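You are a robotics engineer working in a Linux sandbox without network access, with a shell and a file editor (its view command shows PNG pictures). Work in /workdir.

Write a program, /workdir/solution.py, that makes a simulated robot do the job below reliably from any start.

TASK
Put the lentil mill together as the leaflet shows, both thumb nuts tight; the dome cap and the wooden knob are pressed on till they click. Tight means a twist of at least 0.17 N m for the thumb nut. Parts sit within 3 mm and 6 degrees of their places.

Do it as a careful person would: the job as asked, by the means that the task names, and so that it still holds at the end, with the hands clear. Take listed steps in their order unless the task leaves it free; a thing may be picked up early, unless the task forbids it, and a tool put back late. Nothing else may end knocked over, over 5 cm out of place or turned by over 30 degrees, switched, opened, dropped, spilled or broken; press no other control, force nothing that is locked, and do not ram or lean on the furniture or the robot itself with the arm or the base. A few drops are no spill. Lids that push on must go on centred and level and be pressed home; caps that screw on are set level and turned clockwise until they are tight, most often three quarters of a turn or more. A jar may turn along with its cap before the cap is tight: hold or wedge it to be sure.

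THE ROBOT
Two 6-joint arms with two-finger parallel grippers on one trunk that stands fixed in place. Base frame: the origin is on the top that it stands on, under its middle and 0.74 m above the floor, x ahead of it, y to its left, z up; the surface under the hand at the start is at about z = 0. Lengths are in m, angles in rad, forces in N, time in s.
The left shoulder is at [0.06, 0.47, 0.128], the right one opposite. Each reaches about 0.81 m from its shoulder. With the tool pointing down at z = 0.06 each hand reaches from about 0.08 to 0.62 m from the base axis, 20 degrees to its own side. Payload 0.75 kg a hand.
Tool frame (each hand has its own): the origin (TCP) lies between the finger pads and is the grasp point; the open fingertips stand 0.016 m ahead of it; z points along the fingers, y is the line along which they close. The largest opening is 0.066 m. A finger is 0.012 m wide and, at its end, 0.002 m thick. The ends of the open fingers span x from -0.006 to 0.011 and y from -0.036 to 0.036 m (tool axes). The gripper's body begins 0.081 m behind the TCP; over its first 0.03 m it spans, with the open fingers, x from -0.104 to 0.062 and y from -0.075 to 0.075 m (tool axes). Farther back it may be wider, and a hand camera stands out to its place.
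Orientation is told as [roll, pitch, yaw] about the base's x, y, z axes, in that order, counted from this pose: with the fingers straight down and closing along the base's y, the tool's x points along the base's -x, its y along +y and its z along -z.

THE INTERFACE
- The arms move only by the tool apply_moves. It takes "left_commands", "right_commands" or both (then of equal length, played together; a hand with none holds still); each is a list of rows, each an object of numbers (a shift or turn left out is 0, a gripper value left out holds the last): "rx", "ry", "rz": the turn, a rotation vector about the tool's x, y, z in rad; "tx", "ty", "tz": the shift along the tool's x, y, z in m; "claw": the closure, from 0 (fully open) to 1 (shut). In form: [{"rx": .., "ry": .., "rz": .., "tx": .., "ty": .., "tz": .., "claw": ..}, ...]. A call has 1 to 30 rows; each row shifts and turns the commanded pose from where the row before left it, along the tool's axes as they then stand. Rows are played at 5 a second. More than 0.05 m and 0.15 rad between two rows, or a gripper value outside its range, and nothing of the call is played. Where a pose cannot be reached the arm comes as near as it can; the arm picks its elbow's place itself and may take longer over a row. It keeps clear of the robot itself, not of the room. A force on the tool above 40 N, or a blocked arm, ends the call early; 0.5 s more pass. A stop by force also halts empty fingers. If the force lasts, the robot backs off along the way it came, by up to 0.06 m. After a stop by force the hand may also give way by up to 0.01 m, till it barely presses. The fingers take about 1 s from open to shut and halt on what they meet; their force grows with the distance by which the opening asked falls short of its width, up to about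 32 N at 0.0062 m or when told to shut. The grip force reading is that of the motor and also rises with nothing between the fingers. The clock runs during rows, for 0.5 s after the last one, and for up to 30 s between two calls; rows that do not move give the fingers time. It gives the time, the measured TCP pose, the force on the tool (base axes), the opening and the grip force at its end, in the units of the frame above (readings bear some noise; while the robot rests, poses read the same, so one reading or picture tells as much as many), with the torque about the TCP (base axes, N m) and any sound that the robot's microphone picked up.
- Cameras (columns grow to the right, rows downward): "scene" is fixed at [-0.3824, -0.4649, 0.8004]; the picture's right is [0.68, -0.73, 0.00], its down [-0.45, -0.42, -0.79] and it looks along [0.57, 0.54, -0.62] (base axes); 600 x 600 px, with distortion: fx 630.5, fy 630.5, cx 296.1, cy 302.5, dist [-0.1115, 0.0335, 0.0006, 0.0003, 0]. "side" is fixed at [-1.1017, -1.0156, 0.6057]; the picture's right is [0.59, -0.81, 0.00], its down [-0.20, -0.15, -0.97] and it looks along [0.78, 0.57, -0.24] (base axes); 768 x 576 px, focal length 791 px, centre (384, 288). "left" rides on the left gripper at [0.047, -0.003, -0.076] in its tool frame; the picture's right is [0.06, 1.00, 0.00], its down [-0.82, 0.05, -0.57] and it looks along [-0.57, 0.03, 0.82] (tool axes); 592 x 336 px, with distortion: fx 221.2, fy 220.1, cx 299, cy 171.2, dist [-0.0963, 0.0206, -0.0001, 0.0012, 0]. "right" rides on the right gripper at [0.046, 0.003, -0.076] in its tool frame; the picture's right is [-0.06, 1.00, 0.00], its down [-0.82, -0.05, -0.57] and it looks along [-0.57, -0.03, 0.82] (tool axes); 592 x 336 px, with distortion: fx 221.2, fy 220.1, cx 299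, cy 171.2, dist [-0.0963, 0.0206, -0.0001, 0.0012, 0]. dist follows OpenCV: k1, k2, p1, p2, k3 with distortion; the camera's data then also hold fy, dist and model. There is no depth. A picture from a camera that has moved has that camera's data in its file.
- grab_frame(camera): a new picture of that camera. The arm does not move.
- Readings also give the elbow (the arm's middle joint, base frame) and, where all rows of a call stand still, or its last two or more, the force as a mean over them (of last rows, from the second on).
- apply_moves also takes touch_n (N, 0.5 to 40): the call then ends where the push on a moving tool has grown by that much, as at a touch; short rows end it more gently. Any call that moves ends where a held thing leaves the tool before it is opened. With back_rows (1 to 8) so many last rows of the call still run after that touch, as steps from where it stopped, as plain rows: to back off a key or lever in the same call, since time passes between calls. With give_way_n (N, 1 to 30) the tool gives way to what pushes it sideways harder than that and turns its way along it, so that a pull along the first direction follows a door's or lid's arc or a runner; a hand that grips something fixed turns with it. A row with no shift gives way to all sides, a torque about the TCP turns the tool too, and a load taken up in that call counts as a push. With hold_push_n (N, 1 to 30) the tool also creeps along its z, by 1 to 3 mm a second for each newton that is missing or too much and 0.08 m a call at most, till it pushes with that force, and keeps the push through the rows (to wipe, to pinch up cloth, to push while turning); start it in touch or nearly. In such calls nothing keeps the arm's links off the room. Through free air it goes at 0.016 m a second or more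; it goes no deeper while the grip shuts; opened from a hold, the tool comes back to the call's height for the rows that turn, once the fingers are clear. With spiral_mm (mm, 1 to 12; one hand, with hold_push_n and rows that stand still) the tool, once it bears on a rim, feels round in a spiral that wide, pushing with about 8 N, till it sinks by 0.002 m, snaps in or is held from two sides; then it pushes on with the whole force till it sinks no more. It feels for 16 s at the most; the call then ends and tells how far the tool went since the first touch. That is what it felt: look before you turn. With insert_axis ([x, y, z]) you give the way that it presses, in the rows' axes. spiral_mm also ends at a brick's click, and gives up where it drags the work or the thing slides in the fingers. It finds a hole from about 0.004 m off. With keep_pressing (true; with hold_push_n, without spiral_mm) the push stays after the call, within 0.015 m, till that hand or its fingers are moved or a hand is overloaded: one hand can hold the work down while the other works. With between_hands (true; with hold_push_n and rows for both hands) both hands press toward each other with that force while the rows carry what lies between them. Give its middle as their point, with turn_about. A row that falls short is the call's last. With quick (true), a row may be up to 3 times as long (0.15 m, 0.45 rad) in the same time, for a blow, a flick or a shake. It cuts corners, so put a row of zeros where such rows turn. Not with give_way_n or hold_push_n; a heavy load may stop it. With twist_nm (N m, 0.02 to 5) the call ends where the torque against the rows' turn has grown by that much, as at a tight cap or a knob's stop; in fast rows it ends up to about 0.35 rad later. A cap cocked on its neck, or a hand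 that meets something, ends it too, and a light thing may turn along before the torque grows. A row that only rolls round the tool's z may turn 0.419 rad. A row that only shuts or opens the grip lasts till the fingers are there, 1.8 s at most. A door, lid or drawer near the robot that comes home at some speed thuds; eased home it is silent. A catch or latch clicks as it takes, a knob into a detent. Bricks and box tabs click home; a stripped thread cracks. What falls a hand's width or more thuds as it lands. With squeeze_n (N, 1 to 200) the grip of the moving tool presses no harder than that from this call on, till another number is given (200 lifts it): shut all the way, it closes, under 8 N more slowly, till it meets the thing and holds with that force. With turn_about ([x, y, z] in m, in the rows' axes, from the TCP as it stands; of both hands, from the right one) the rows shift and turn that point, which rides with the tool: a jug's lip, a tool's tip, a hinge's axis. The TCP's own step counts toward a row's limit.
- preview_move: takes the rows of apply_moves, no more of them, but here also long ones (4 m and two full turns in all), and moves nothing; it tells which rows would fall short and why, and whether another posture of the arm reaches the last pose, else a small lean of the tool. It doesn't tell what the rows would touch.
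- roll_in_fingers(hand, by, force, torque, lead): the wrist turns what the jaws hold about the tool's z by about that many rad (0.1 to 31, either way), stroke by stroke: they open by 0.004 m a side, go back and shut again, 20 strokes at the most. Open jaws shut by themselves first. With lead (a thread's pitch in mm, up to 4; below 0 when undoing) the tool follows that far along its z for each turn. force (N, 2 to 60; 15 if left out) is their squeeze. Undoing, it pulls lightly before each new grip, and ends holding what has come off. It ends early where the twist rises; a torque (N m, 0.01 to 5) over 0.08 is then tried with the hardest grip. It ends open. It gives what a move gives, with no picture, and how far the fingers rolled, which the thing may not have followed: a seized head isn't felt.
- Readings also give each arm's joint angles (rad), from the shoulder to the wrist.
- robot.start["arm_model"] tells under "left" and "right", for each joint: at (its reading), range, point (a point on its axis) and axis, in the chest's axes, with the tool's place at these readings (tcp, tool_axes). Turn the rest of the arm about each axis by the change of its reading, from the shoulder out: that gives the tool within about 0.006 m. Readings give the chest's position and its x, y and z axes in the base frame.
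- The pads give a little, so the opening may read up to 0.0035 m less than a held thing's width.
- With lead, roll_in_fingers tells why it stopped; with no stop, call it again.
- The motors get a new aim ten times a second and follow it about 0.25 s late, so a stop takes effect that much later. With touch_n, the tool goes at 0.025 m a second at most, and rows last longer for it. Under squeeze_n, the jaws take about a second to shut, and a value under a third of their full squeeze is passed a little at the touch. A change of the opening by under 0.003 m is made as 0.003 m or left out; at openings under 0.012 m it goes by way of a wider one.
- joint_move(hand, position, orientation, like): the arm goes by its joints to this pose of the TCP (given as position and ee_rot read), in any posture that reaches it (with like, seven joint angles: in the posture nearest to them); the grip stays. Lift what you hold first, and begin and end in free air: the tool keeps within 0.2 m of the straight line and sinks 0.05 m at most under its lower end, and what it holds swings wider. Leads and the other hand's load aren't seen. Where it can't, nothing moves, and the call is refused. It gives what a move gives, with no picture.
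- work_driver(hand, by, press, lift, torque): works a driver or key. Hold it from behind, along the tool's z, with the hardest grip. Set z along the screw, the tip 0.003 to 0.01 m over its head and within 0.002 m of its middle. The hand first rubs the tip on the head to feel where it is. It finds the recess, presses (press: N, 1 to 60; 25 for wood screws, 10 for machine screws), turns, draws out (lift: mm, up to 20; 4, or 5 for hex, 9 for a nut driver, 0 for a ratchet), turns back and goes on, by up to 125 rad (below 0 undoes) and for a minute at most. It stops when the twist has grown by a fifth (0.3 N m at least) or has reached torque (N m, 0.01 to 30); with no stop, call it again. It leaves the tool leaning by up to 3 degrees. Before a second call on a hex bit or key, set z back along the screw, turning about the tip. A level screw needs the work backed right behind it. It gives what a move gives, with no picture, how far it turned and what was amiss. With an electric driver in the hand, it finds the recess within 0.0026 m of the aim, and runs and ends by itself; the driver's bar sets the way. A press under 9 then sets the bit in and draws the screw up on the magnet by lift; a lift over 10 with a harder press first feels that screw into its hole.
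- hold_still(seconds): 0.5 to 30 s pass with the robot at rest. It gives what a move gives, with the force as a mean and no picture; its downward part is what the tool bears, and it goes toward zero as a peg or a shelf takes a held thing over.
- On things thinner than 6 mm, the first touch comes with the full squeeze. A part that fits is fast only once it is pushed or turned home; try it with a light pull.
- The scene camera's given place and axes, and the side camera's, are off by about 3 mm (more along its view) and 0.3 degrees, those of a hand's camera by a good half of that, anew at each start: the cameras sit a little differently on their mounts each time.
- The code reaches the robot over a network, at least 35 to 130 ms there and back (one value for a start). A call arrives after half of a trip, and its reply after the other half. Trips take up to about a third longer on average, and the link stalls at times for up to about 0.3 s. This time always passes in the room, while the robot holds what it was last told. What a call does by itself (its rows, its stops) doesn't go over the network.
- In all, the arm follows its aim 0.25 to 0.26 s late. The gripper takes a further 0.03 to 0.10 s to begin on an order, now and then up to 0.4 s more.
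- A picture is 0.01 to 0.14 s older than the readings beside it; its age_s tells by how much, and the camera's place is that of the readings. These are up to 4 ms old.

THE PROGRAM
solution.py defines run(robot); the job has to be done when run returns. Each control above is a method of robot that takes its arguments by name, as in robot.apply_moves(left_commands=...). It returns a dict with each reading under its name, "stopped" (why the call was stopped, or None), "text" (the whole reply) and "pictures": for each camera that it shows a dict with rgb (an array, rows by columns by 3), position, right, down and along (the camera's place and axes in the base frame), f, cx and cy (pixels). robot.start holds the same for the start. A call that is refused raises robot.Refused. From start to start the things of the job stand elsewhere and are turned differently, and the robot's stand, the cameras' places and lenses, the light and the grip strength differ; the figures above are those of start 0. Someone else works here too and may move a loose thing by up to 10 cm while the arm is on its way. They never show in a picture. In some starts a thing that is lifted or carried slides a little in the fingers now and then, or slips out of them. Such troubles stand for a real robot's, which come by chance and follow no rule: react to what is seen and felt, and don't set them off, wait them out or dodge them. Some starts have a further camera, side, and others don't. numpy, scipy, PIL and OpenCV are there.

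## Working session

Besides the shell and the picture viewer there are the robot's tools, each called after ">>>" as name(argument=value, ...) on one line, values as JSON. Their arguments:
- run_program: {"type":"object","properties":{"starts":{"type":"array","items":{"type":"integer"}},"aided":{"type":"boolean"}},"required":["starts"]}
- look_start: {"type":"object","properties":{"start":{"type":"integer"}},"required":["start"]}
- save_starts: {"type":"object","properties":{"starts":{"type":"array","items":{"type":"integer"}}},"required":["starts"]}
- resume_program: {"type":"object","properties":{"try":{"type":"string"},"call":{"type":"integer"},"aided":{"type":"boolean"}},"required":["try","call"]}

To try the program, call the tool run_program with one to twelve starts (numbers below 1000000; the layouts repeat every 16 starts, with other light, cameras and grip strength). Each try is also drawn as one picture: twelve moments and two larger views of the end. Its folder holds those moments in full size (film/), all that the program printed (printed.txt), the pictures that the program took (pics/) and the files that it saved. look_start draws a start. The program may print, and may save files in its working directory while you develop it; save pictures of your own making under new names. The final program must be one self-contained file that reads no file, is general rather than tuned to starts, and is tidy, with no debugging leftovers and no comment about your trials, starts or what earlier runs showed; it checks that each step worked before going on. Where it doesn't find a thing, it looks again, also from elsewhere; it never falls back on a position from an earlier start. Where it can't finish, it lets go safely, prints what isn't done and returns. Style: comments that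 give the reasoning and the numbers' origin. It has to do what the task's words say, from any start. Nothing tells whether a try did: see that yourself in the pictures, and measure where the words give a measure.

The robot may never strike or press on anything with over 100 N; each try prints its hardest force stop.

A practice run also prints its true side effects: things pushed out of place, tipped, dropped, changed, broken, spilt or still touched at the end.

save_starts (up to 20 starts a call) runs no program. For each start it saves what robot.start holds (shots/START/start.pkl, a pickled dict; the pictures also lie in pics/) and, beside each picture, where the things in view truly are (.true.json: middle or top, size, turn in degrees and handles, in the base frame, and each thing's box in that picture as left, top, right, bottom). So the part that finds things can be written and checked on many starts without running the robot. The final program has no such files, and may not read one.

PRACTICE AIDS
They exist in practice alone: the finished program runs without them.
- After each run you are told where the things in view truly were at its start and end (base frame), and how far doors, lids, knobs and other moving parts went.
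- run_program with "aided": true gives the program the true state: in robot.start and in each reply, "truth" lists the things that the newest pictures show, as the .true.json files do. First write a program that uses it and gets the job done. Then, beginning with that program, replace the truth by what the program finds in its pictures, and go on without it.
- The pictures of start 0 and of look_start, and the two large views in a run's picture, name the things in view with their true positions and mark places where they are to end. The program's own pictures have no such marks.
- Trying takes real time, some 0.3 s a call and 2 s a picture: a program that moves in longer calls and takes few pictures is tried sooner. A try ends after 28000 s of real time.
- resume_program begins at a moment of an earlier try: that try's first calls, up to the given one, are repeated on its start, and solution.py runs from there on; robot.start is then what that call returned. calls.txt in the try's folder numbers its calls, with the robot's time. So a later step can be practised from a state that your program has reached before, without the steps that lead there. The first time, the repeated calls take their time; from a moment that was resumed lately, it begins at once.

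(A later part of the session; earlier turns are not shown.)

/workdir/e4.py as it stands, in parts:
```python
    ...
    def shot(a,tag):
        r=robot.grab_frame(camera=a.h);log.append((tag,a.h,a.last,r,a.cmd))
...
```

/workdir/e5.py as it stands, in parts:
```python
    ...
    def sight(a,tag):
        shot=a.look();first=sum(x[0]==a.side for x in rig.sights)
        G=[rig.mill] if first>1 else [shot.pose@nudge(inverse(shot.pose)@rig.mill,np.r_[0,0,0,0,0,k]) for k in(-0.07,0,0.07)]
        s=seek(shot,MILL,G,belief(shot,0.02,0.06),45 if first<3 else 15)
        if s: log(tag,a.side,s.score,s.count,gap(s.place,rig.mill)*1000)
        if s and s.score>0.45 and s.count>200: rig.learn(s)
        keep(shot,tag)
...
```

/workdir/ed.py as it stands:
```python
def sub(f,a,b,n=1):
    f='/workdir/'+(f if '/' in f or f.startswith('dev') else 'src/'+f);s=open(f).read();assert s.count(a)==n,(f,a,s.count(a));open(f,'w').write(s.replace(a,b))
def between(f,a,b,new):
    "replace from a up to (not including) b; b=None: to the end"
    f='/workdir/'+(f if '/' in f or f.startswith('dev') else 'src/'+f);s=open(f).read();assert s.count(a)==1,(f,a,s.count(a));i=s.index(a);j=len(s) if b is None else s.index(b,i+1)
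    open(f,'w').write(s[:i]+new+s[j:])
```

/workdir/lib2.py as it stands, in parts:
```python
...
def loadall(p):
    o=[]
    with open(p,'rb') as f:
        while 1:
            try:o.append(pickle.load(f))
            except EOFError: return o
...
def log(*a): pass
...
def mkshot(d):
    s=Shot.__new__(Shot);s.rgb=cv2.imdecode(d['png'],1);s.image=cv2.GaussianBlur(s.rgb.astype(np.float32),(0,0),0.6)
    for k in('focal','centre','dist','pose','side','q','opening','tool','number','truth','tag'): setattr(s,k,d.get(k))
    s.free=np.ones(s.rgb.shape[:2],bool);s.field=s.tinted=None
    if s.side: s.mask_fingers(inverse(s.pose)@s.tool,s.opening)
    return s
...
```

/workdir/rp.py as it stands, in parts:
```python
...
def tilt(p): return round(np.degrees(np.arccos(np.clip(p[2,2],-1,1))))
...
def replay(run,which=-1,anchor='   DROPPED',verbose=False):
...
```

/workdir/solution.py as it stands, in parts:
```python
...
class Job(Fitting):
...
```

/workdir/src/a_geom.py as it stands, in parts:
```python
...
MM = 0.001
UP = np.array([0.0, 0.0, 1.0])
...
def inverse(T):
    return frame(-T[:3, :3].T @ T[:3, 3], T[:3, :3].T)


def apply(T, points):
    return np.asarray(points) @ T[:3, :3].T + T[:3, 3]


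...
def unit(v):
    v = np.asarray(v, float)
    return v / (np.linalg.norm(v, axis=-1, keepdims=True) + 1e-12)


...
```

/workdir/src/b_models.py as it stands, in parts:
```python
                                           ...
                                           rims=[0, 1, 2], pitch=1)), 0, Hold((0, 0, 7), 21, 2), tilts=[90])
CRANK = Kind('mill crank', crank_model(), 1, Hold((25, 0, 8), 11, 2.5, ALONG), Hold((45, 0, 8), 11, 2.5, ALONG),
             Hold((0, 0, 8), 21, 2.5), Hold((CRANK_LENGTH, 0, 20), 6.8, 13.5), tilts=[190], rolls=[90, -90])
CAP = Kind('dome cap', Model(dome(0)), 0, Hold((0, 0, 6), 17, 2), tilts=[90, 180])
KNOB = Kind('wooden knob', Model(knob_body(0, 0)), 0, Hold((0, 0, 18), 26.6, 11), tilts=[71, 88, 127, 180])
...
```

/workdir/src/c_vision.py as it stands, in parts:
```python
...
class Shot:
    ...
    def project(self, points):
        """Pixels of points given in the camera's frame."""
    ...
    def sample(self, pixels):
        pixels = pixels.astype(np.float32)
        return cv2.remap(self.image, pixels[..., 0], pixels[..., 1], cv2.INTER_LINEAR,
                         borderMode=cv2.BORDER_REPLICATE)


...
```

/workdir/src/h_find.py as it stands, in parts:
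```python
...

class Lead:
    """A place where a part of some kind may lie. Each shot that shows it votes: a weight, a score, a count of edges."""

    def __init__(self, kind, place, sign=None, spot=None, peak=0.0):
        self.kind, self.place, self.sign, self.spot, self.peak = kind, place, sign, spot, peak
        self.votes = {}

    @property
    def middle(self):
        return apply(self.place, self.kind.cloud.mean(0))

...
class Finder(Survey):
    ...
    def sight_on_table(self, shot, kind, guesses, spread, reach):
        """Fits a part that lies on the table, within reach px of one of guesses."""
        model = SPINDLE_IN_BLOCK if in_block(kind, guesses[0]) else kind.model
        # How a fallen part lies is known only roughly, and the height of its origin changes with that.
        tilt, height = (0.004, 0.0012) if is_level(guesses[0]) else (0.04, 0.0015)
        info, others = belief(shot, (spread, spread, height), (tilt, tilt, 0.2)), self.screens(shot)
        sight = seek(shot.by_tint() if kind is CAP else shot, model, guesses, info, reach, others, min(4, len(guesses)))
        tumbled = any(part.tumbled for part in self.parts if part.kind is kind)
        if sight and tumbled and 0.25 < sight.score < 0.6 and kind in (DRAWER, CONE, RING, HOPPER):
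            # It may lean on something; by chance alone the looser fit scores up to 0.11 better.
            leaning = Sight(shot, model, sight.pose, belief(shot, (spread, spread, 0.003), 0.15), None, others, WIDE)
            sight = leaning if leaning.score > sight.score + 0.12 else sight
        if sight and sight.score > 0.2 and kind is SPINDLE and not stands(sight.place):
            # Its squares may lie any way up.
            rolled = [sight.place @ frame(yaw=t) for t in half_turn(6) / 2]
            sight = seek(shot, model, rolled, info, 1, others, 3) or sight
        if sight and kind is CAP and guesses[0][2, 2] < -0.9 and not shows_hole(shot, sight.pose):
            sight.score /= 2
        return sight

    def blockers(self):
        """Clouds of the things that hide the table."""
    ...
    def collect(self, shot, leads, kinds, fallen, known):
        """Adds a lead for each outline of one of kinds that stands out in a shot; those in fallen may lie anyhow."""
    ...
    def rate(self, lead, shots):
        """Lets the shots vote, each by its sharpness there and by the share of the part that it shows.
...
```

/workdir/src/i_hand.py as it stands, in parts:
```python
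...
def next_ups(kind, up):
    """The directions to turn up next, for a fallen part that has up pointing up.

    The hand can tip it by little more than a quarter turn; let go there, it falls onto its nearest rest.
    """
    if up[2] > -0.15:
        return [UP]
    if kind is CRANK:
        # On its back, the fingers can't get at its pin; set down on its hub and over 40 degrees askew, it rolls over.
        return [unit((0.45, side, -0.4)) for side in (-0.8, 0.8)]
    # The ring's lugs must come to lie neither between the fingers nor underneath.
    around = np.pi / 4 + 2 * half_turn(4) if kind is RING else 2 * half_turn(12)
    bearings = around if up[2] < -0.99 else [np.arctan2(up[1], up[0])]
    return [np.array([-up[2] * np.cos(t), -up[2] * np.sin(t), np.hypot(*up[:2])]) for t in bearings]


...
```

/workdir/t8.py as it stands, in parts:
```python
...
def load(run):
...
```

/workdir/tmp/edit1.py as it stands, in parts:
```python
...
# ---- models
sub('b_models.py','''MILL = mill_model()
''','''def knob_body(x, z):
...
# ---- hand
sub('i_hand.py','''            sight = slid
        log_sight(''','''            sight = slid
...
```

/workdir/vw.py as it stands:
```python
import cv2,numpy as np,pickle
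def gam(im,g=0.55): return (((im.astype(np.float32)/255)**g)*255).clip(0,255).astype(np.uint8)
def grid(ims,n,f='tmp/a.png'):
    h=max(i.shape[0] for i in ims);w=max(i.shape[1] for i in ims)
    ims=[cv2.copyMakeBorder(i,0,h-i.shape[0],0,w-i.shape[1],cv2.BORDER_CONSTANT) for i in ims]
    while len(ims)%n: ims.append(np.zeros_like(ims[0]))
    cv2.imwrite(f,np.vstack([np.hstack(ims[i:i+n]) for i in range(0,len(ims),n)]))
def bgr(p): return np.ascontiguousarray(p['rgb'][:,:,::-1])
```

View /workdir/tmp/a.png

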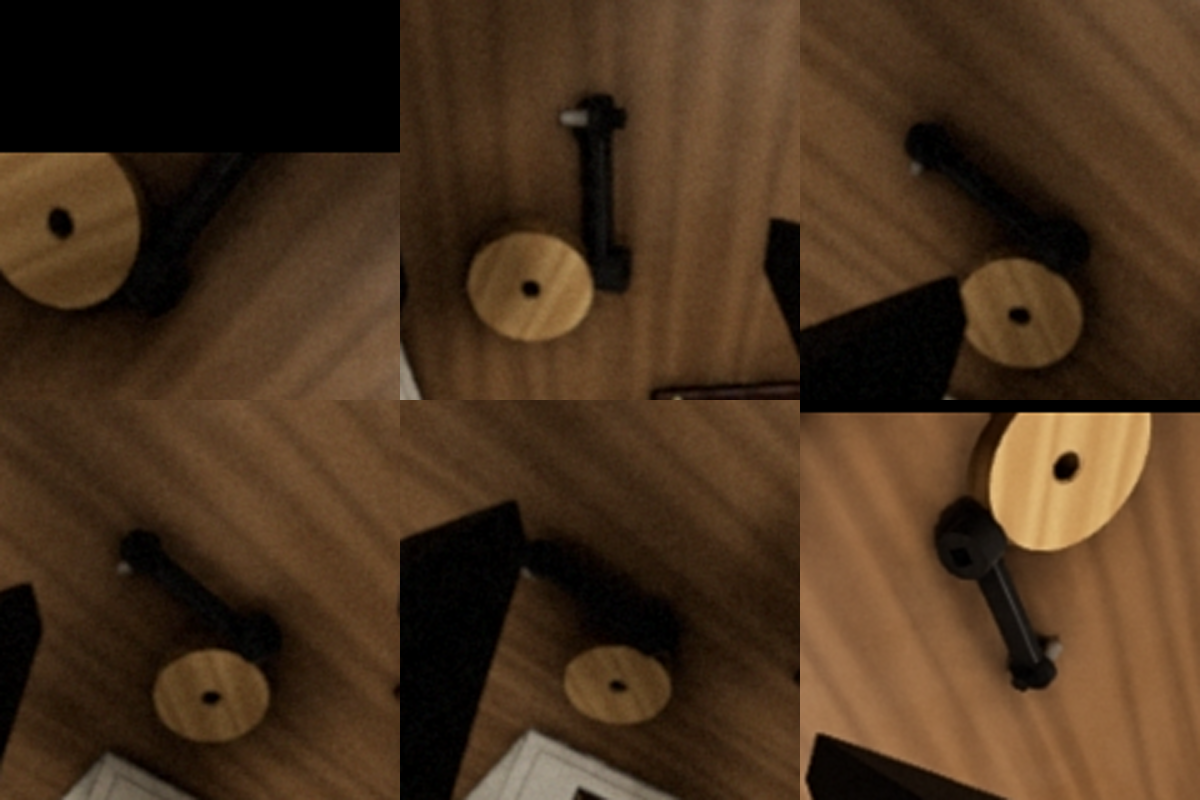

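```bash
cd /workdir && export PYTHONPATH=/workdir:$PYTHONPATH OPENBLAS_NUM_THREADS=1 && sed -n '/^class Outline/,/^def pose_rows/p' src/c_vision.py; grep -n "def sample" -A8 src/c_vision.py; cat > tmp/h.py <<'EOF'
from lib2 import *
from scipy.spatial import ConvexHull
P=CRANK.cloud/MM;H=ConvexHull(P);com=np.array([26,0,8.3]);out=set()
for s,e in zip(H.simplices,H.equations):
    n=e[:3];p=com-(n@com+e[3])*n;A=P[s];w=np.linalg.lstsq(np.vstack([A.T,np.ones(3)]),np.r_[p,1],rcond=None)[0]
    if w.min()>-0.02: out.add((tuple(np.round(-n,2)),round(np.degrees(np.arccos(-n[2]))),round(-(n@com+e[3]),1)))
for o in sorted(out,key=lambda o:o[1]): print(o)
EOF
python3 tmp/h.py | sed 's/np.float64//g'
```

```text
class Outline:
    """The edge points of a model that a shot should show, with the model at pose in the camera's frame."""

    def __init__(self, shot, model, pose, others=()):
        self.shot = shot
        eye = inverse(pose)[:3, 3]
        points, tangents = model.edges(eye)
        seen = apply(pose, points)
        pixels = shot.project(seen)
        along = shot.project(seen + tangents @ pose[:3, :3].T * 0.1 * MM) - pixels
        full = 0.1 * MM * shot.focal[0] / np.maximum(seen[:, 2], 0.01)
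        keep = (seen[:, 2] > 0.02) & (np.linalg.norm(along, axis=1) > 0.2 * full)
        shown = shot.shows(pixels)
        self.share = shown[keep].sum() / max(1, keep.sum())   # of the model, in the picture and clear of the fingers
        keep &= shown
        keep[keep] = ~model.hides(points[keep], eye)
        for other, place in others:
            back = inverse(place)
            keep[keep] = ~other.hides(apply(back, seen[keep]), back[:3, 3])
        self.points, self.pixels = points[keep], pixels[keep]
        self.along = unit(along[keep])
        self.normals = self.along[:, ::-1] * [1, -1]

    def measure(self, reach):
        """Steps in brightness or colour across each edge point, within reach px: offsets and strengths."""
        s = np.arange(-reach - 1.0, reach + 1.01, 0.5)
        line = self.pixels[:, None] + s[:, None] * self.normals[:, None]
        profile = sum(self.shot.sample(line + k * self.along[:, None]) for k in (-1.2, 0, 1.2)) / 3
        step = np.linalg.norm(profile[:, 2:] - profile[:, :-2], axis=2)
        a, b, c = step[:, :-2], step[:, 1:-1], step[:, 2:]
        peak = (b > a) & (b >= c) & self.shot.shows(line[:, 2:-2], 1)
        offsets = s[2:-2] + 0.25 * (a - c) / np.minimum(a - 2 * b + c, -1e-6) * peak
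        # Grain and wood figure both grow with brightness, so a step counts relative to it.
        strength = b / (2.5 + 0.045 * np.linalg.norm(profile[:, 2:-2], axis=2)) * peak
        return offsets, strength

    def match(self, reach):
        """For each point the likeliest edge: its offset in px and a weight from 0 to 1."""
        offsets, strength = self.measure(reach)
        trust = strength ** 2 / (strength ** 2 + 1.0)
        best = (trust * np.exp(-1.0 * (offsets / reach) ** 2)).argmax(1)
        rows = np.arange(len(best))
        return offsets[rows, best], trust[rows, best]

    def agreement(self, seen):
        """How well the points lie on like-directed edges, for each row of seen: their places in the camera's frame."""
        nx, ny = self.normals.T
        field = cv2.remap(self.shot.directions(), self.shot.project(seen).astype(np.float32), None, cv2.INTER_LINEAR)
        return (field[..., 0] * (nx * nx - ny * ny) + field[..., 1] * 2 * nx * ny).mean(1)

    def slide(self, reach):
        """The same for every shift of up to reach px."""
        field = cv2.copyMakeBorder(self.shot.directions(), reach, reach, reach, reach, cv2.BORDER_CONSTANT)
        stencil, (u, v) = stencil_of(self.pixels, self.normals)
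        patch = field[v:v + stencil.shape[0] + 2 * reach, u:u + stencil.shape[1] + 2 * reach]
        return cv2.matchTemplate(patch, stencil, cv2.TM_CCORR)


def pose_rows(outline, pose):
92:    def sample(self, pixels):
93-        pixels = pixels.astype(np.float32)
94-        return cv2.remap(self.image, pixels[..., 0], pixels[..., 1], cv2.INTER_LINEAR,
95-                         borderMode=cv2.BORDER_REPLICATE)
96-
97-
98-class Outline:
99-    """The edge points of a model that a shot should show, with the model at pose in the camera's frame."""
100-
(((-0.0), (0.0), (1.0)), 0, (8.3))
(((-0.08), (0.7), (0.71)), 45, (11.1))
(((-0.08), (-0.72), (0.69)), 46, (11.2))
(((-0.03), (-1.0), (-0.0)), 90, (9.8))
(((-0.03), (1.0), (-0.01)), 90, (9.8))
(((-0.02), (-0.91), (-0.42)), 115, (10.3))
(((-0.02), (0.91), (-0.42)), 115, (10.2))
(((0.17), (0.05), (-0.98)), 170, (9.5))
(((0.17), (0.01), (-0.98)), 170, (9.5))
```

```bash
cd /workdir && export PYTHONPATH=/workdir:$PYTHONPATH OPENBLAS_NUM_THREADS=1 && cat > tmp/e.py <<'EOF'
from ed import *
sub('b_models.py','tilts=[190], rolls=[90, -90])','tilts=[190],\n             rolls=[90, -90, 115, -115])')
sub('i_hand.py','''    if up[2] > -0.15:
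        return [UP]
''','''    if up[2] > (-0.7 if kind is CRANK else -0.15):
        return [UP]
''')
sub('h_find.py','''class Lead:
''','''def shows_black(shot, sight):
    """Whether the crank's bar is much darker than the table on both sides of it."""
    bar = apply(sight.place, np.linspace((0.016, 0, 0.0087), (0.054, 0, 0.0087), 12))
    aside = 0.016 * unit(np.cross(UP, bar[-1] - bar[0]))
    on, *beside = (shot.sample(shot.project(apply(inverse(shot.pose), bar + step))[None]).mean()
                   for step in (0, aside, -aside))
    log('dark', on / min(beside))  # DEV
    return on < 0.6 * min(beside)


class Lead:
''')
sub('h_find.py','''            sight.score /= 2
''','''            sight.score /= 2
        if sight and kind is CRANK and sight.score > 0.2 and shows_black(shot, sight):
            sight.score += 0.1   # in a dim picture, none of the edges within its outline shows
''')
sub('h_find.py',"    log('dark', on / min(beside))  # DEV\n","")
EOF
python3 tmp/e.py; cat > tmp/d7.py <<'EOF'
from rp import *
import lib2
rec=[]
def sb(shot,sight):
    bar = apply(sight.place, np.linspace((0.016, 0, 0.0087), (0.054, 0, 0.0087), 12))
    aside = 0.016 * unit(np.cross(UP, bar[-1] - bar[0]))
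    on, *beside = (shot.sample(shot.project(apply(inverse(shot.pose), bar + step))[None]).mean() for step in (0, aside, -aside))
    rec.append((bar.mean(0),sight.score,on/min(beside)));return on<0.6*min(beside)
lib2.shows_black=sb
for a in sys.argv[1:]:
    r,w,*an=a.split(':');rec.clear()
    job,part,S,LL=replay(r,int(w),*an,verbose=True)
    c=np.array([t for s in S for t in s.truth if t['name']=='mill crank'][0]['centre'])
    R=np.array([(np.linalg.norm((p-c)[:2]),s,d) for p,s,d in rec]);t=R[:,0]<0.015;f=R[:,0]>0.04
    print('  true',t.sum(),np.percentile(R[t,2],[10,50,90,100]).round(2),'false',f.sum(),f.sum() and np.percentile(R[f,2],[0,5,10,50]).round(2), 'false dark scores',np.sort(R[f&(R[:,2]<0.6),1])[::-1][:5].round(2))
EOF
(timeout 500 python3 tmp/d7.py 039_start157:1 038_start152:1 > tmp/o1.txt 2>&1 &); timeout 500 python3 tmp/d7.py 041_start174:-1 "041_start174:0:TROUBLE the mill crank is not where" 2>&1 | sed 's/np.float64//g' | cut -c1-300; sleep 10; cat tmp/o1.txt | sed 's/np.float64//g' | cut -c1-300
```

```text
041_start174 mill crank (112, (4, 114)) 3 25 s [((0.56), (0.9), 112, 4), ((0.41), (0.9), 167, 5), ((0.41), (0.9), 121, 6), ((0.4), (0.9), 94, 8), ((0.38), (1.0), 98, 7), ((0.38), (0.9), 0, 8), ((0.37), (1.0), 89, 15)]
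  true 39 [0.17 0.25 0.53 2.79] false 15 [0.32 0.41 0.46 0.76] false dark scores [0.41 0.36 0.25 0.2  0.2 ]
Traceback (most recent call last):
  File "/workdir/tmp/d7.py", line 12, in <module>
    job,part,S,LL=replay(r,int(w),*an,verbose=True)
                  ~~~~~~^^^^^^^^^^^^^^^^^^^^^^^^^^^
  File "/workdir/rp.py", line 29, in replay
    job,part,S=state(run,which,anchor);used=[]
               ~~~~~^^^^^^^^^^^^^^^^^^
  File "/workdir/rp.py", line 20, in state
    part.lose();S=[]
    ^^^^^^^^^
AttributeError: 'NoneType' object has no attribute 'lose'
```

```bash
cd /workdir && export PYTHONPATH=/workdir:$PYTHONPATH OPENBLAS_NUM_THREADS=1 && sleep 45; cat tmp/o1.txt | sed 's/np.float64//g' | cut -c1-300; sed -i "s/    part.lose();S=\[\]/    if part is None: part=next(p for p in job.parts if p.kind.name in L[i]);part.state='missing'\n    else: part.lose()\n    S=[]/" rp.py; timeout 300 python3 tmp/d7.py "041_start174:0:TROUBLE the mill crank is not where" 2>&1 | sed 's/np.float64//g' | cut -c1-300
```

```text
041_start174 mill crank (0, (2, 0)) 3 14 s [((0.53), (2.0), 0, 2), ((0.44), (2.0), 171, 3), ((0.43), (2.0), 172, 2), ((0.41), (0.1), 90, 183), ((0.4), (0.1), 90, 181), ((0.33), (0.1), 170, 132), ((0.3), (2.0), 89, 5)]
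  true 37 [0.07 0.38 0.91 2.22] false 7 [0.52 0.52 0.52 1.53] false dark scores [0.23 0.23]
```

```bash
cd /workdir && export PYTHONPATH=/workdir:$PYTHONPATH OPENBLAS_NUM_THREADS=1 && cat tmp/o1.txt | sed 's/np.float64//g' | cut -c1-300; cat > tmp/d8.py <<'EOF'
from rp import *
import lib2
dark=lib2.shows_black
for run in sys.argv[2:]:
    run=run.split('/')[-1]
    d=loadall(f'runs/{run}/states.pkl')[0]
    class Rb: start=d['start'];Refused=IOError
    job=Job(Rb);job.rig.__dict__.update(d['rig']);job.__dict__.update(d['job'])
    S=[]
    with open(f'runs/{run}/shots.pkl','rb') as f:
        while len(S)<22:
            try: x=pickle.load(f)
            except EOFError: break
            if x['tag']=='tour': S.append(mkshot(x))
            elif x['tag']=='loose': break
    T=[np.array(t['centre']) for s in S for t in s.truth or [] if t['name']=='mill crank']
    if not T: continue
    leads=[]
    for s in S: job.collect(s,leads,{CRANK},{CRANK} if sys.argv[1]=='f' else (),[])
    for l in leads: job.rate(l,S)
    e=lambda l:np.linalg.norm((l.middle-T[0])[:2])
    f=lambda l:(round(l.score,2),round(l.weight,1),tilt(l.place),(l.middle[:2]*1e3).astype(int).tolist())
    print(run[-3:],len(S),'T',[f(l)[:3] for l in sorted(leads,key=lambda l:-l.score) if e(l)<0.02][:2],'F',[f(l) for l in sorted(leads,key=lambda l:-l.score) if e(l)>0.03 and l.score>0.36][:3],flush=True)
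EOF
(timeout 400 python3 tmp/d8.py s runs/041_start* runs/038_start14* > tmp/o2.txt 2>&1 &); timeout 400 python3 tmp/d8.py s runs/039_start* runs/037_start13* 2>&1 | sed 's/np.float64//g' | cut -c1-200; sleep 5; cat tmp/o2.txt | sed 's/np.float64//g' | cut -c1-200
```

```text
039_start157 mill crank (170, (8, 169)) 14 94 s [((0.64), (1.7), 170, 8), ((0.64), (1.6), 169, 8), ((0.41), (0.1), 169, 694), ((0.36), (0.8), 90, 282), ((0.36), (0.8), 88, 284), ((0.35), (0.9), 88, 361), ((0.34), (1.6), 169, 7)]
  true 39 [0.16 0.65 2.48 8.76] false 92 [0.15 0.28 0.41 2.61] false dark scores [0.37 0.33 0.32 0.32 0.31]
038_start152 mill crank (115, (5, 114)) 4 24 s [((0.49), (0.4), 87, 288), ((0.47), (1.6), 115, 5), ((0.43), (0.4), 87, 284), ((0.37), (1.6), 86, 7), ((0.34), (0.2), 90, 178), ((0.32), (0.5), 171, 218), ((0.32), (0.5), 96, 222)]
  true 29 [0.05 0.19 0.45 2.  ] false 20 [0.3  0.4  0.48 2.22] false dark scores [0.39 0.39 0.33 0.33 0.23]
153 5 T [] F [((0.36), (0.6), 0, [196, 202])]
154 5 T [((0.64), (0.5), 0)] F []
155 6 T [((0.65), (0.9), 0)] F []
156 9 T [((0.71), (0.4), 0), ((0.71), (0.4), 0)] F [((0.39), (0.3), 0, [165, 132])]
157 8 T [((0.72), (0.8), 0), ((0.72), (0.8), 0)] F [((0.38), (1.0), 0, [193, 194])]
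158 6 T [((0.51), (1.0), 0)] F [((0.39), (0.3), 0, [226, 250])]
159 11 T [((0.65), (0.5), 0), ((0.65), (0.5), 0)] F [((0.41), (0.9), 0, [188, 230]), ((0.38), (0.5), 0, [246, 231]), ((0.36), (0.9), 0, [182, 217])]
160 8 T [(0.0, 0.0, 0)] F [((0.39), (0.4), 0, [519, 426]), ((0.39), (0.1), 0, [270, 251])]
161 8 T [((0.56), (0.8), 0)] F []
162 10 T [((0.57), (1.4), 0), ((0.57), (1.4), 0)] F [((0.55), (0.4), 0, [182, 195]), ((0.47), (0.5), 0, [215, 162]), ((0.46), (0.4), 0, [159, 142])]
163 5 T [] F []
164 6 T [((0.62), (0.3), 0)] F []
130 11 T [((0.56), (1.5), 0), ((0.56), (1.5), 0)] F [((0.48), (0.4), 0, [184, 196]), ((0.44), (0.4), 0, [160, 143]), ((0.43), (0.5), 0, [218, 141])]
131 4 T [(0.0, 0.0, 0)] F []
132 5 T [((0.6), (0.4), 0)] F []
133 8 T [((0.56), (1.3), 0), ((0.56), (1.3), 0)] F []
134 8 T [((0.7), (0.6), 0)] F []
135 8 T [((0.63), (1.1), 0)] F []
136 6 T [((0.58), (0.2), 0)] F [((0.37), (0.3), 0, [120, 178])]
137 5 T [] F []
138 8 T [((0.66), (0.5), 0)] F [((0.36), (0.4), 0, [188, 179])]
139 6 T [((0.69), (0.5), 0)] F []
165 7 T [((0.53), (1.2), 0), ((0.4), (1.2), 0)] F []
166 6 T [((0.65), (0.6), 0)] F []
167 12 T [((0.64), (1.5), 0), ((0.64), (1.5), 0)] F [((0.38), (1.1), 0, [193, 209])]
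168 5 T [((0.74), (0.2), 0)] F []
169 5 T [] F []
170 9 T [((0.64), (0.5), 0)] F []
171 7 T [((0.59), (1.1), 0), ((0.59), (1.1), 0)] F []
172 14 T [((0.63), (1.3), 0), ((0.56), (1.3), 0)] F [((0.41), (0.7), 0, [166, 130]), ((0.38), (0.7), 0, [164, 135]), ((0.37), (0.9), 0, [216, 147])]
173 8 T [((0.61), (0.9), 0), ((0.61), (0.9), 0)] F []
174 22 T [((0.45), (1.8), 0), ((0.45), (1.8), 0)] F [((0.44), (0.4), 0, [217, 305]), ((0.39), (0.5), 0, [226, 305]), ((0.38), (0.4), 0, [219, 251])]
175 8 T [((0.65), (0.6), 0)] F [((0.39), (0.1), 0, [245, 263])]
176 9 T [(0.0, 0.0, 0)] F [((0.37), (0.4), 0, [520, 425])]
141 7 T [((0.74), (0.3), 0)] F [((0.41), (1.0), 0, [192, 192])]
142 12 T [((0.63), (0.4), 0)] F [((0.38), (1.1), 0, [217, 306])]
143 7 T [((0.61), (0.6), 0), ((0.23), (0.6), 0)] F []
144 9 T [(0.0, 0.0, 0)] F [((0.42), (0.1), 0, [254, 247])]
145 9 T [((0.52), (0.4), 0)] F []
146 8 T [((0.69), (0.4), 0)] F [((0.48), (0.4), 0, [183, 194]), ((0.4), (0.5), 0, [217, 139])]
147 5 T [(0.0, 0.0, 0)] F []
```

```bash
cd /workdir && ls src old | head -80 && wc -l src/*
```

```text
old:
final_033.py
src_020
src_022
src_023
src_027
src_028
src_029
src_030b
src_032
src_033
src_033pre

src:
0_head.txt
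a_geom.py
b_models.py
c_vision.py
d_kin.py
e_rig.py
f_arm.py
g_plan.py
h_find.py
i_hand.py
j_job.py
k_steps.py
    14 src/0_head.txt
   277 src/a_geom.py
   233 src/b_models.py
   291 src/c_vision.py
    84 src/d_kin.py
    85 src/e_rig.py
   257 src/f_arm.py
   244 src/g_plan.py
   484 src/h_find.py
   324 src/i_hand.py
   475 src/j_job.py
   218 src/k_steps.py
  2986 total
```

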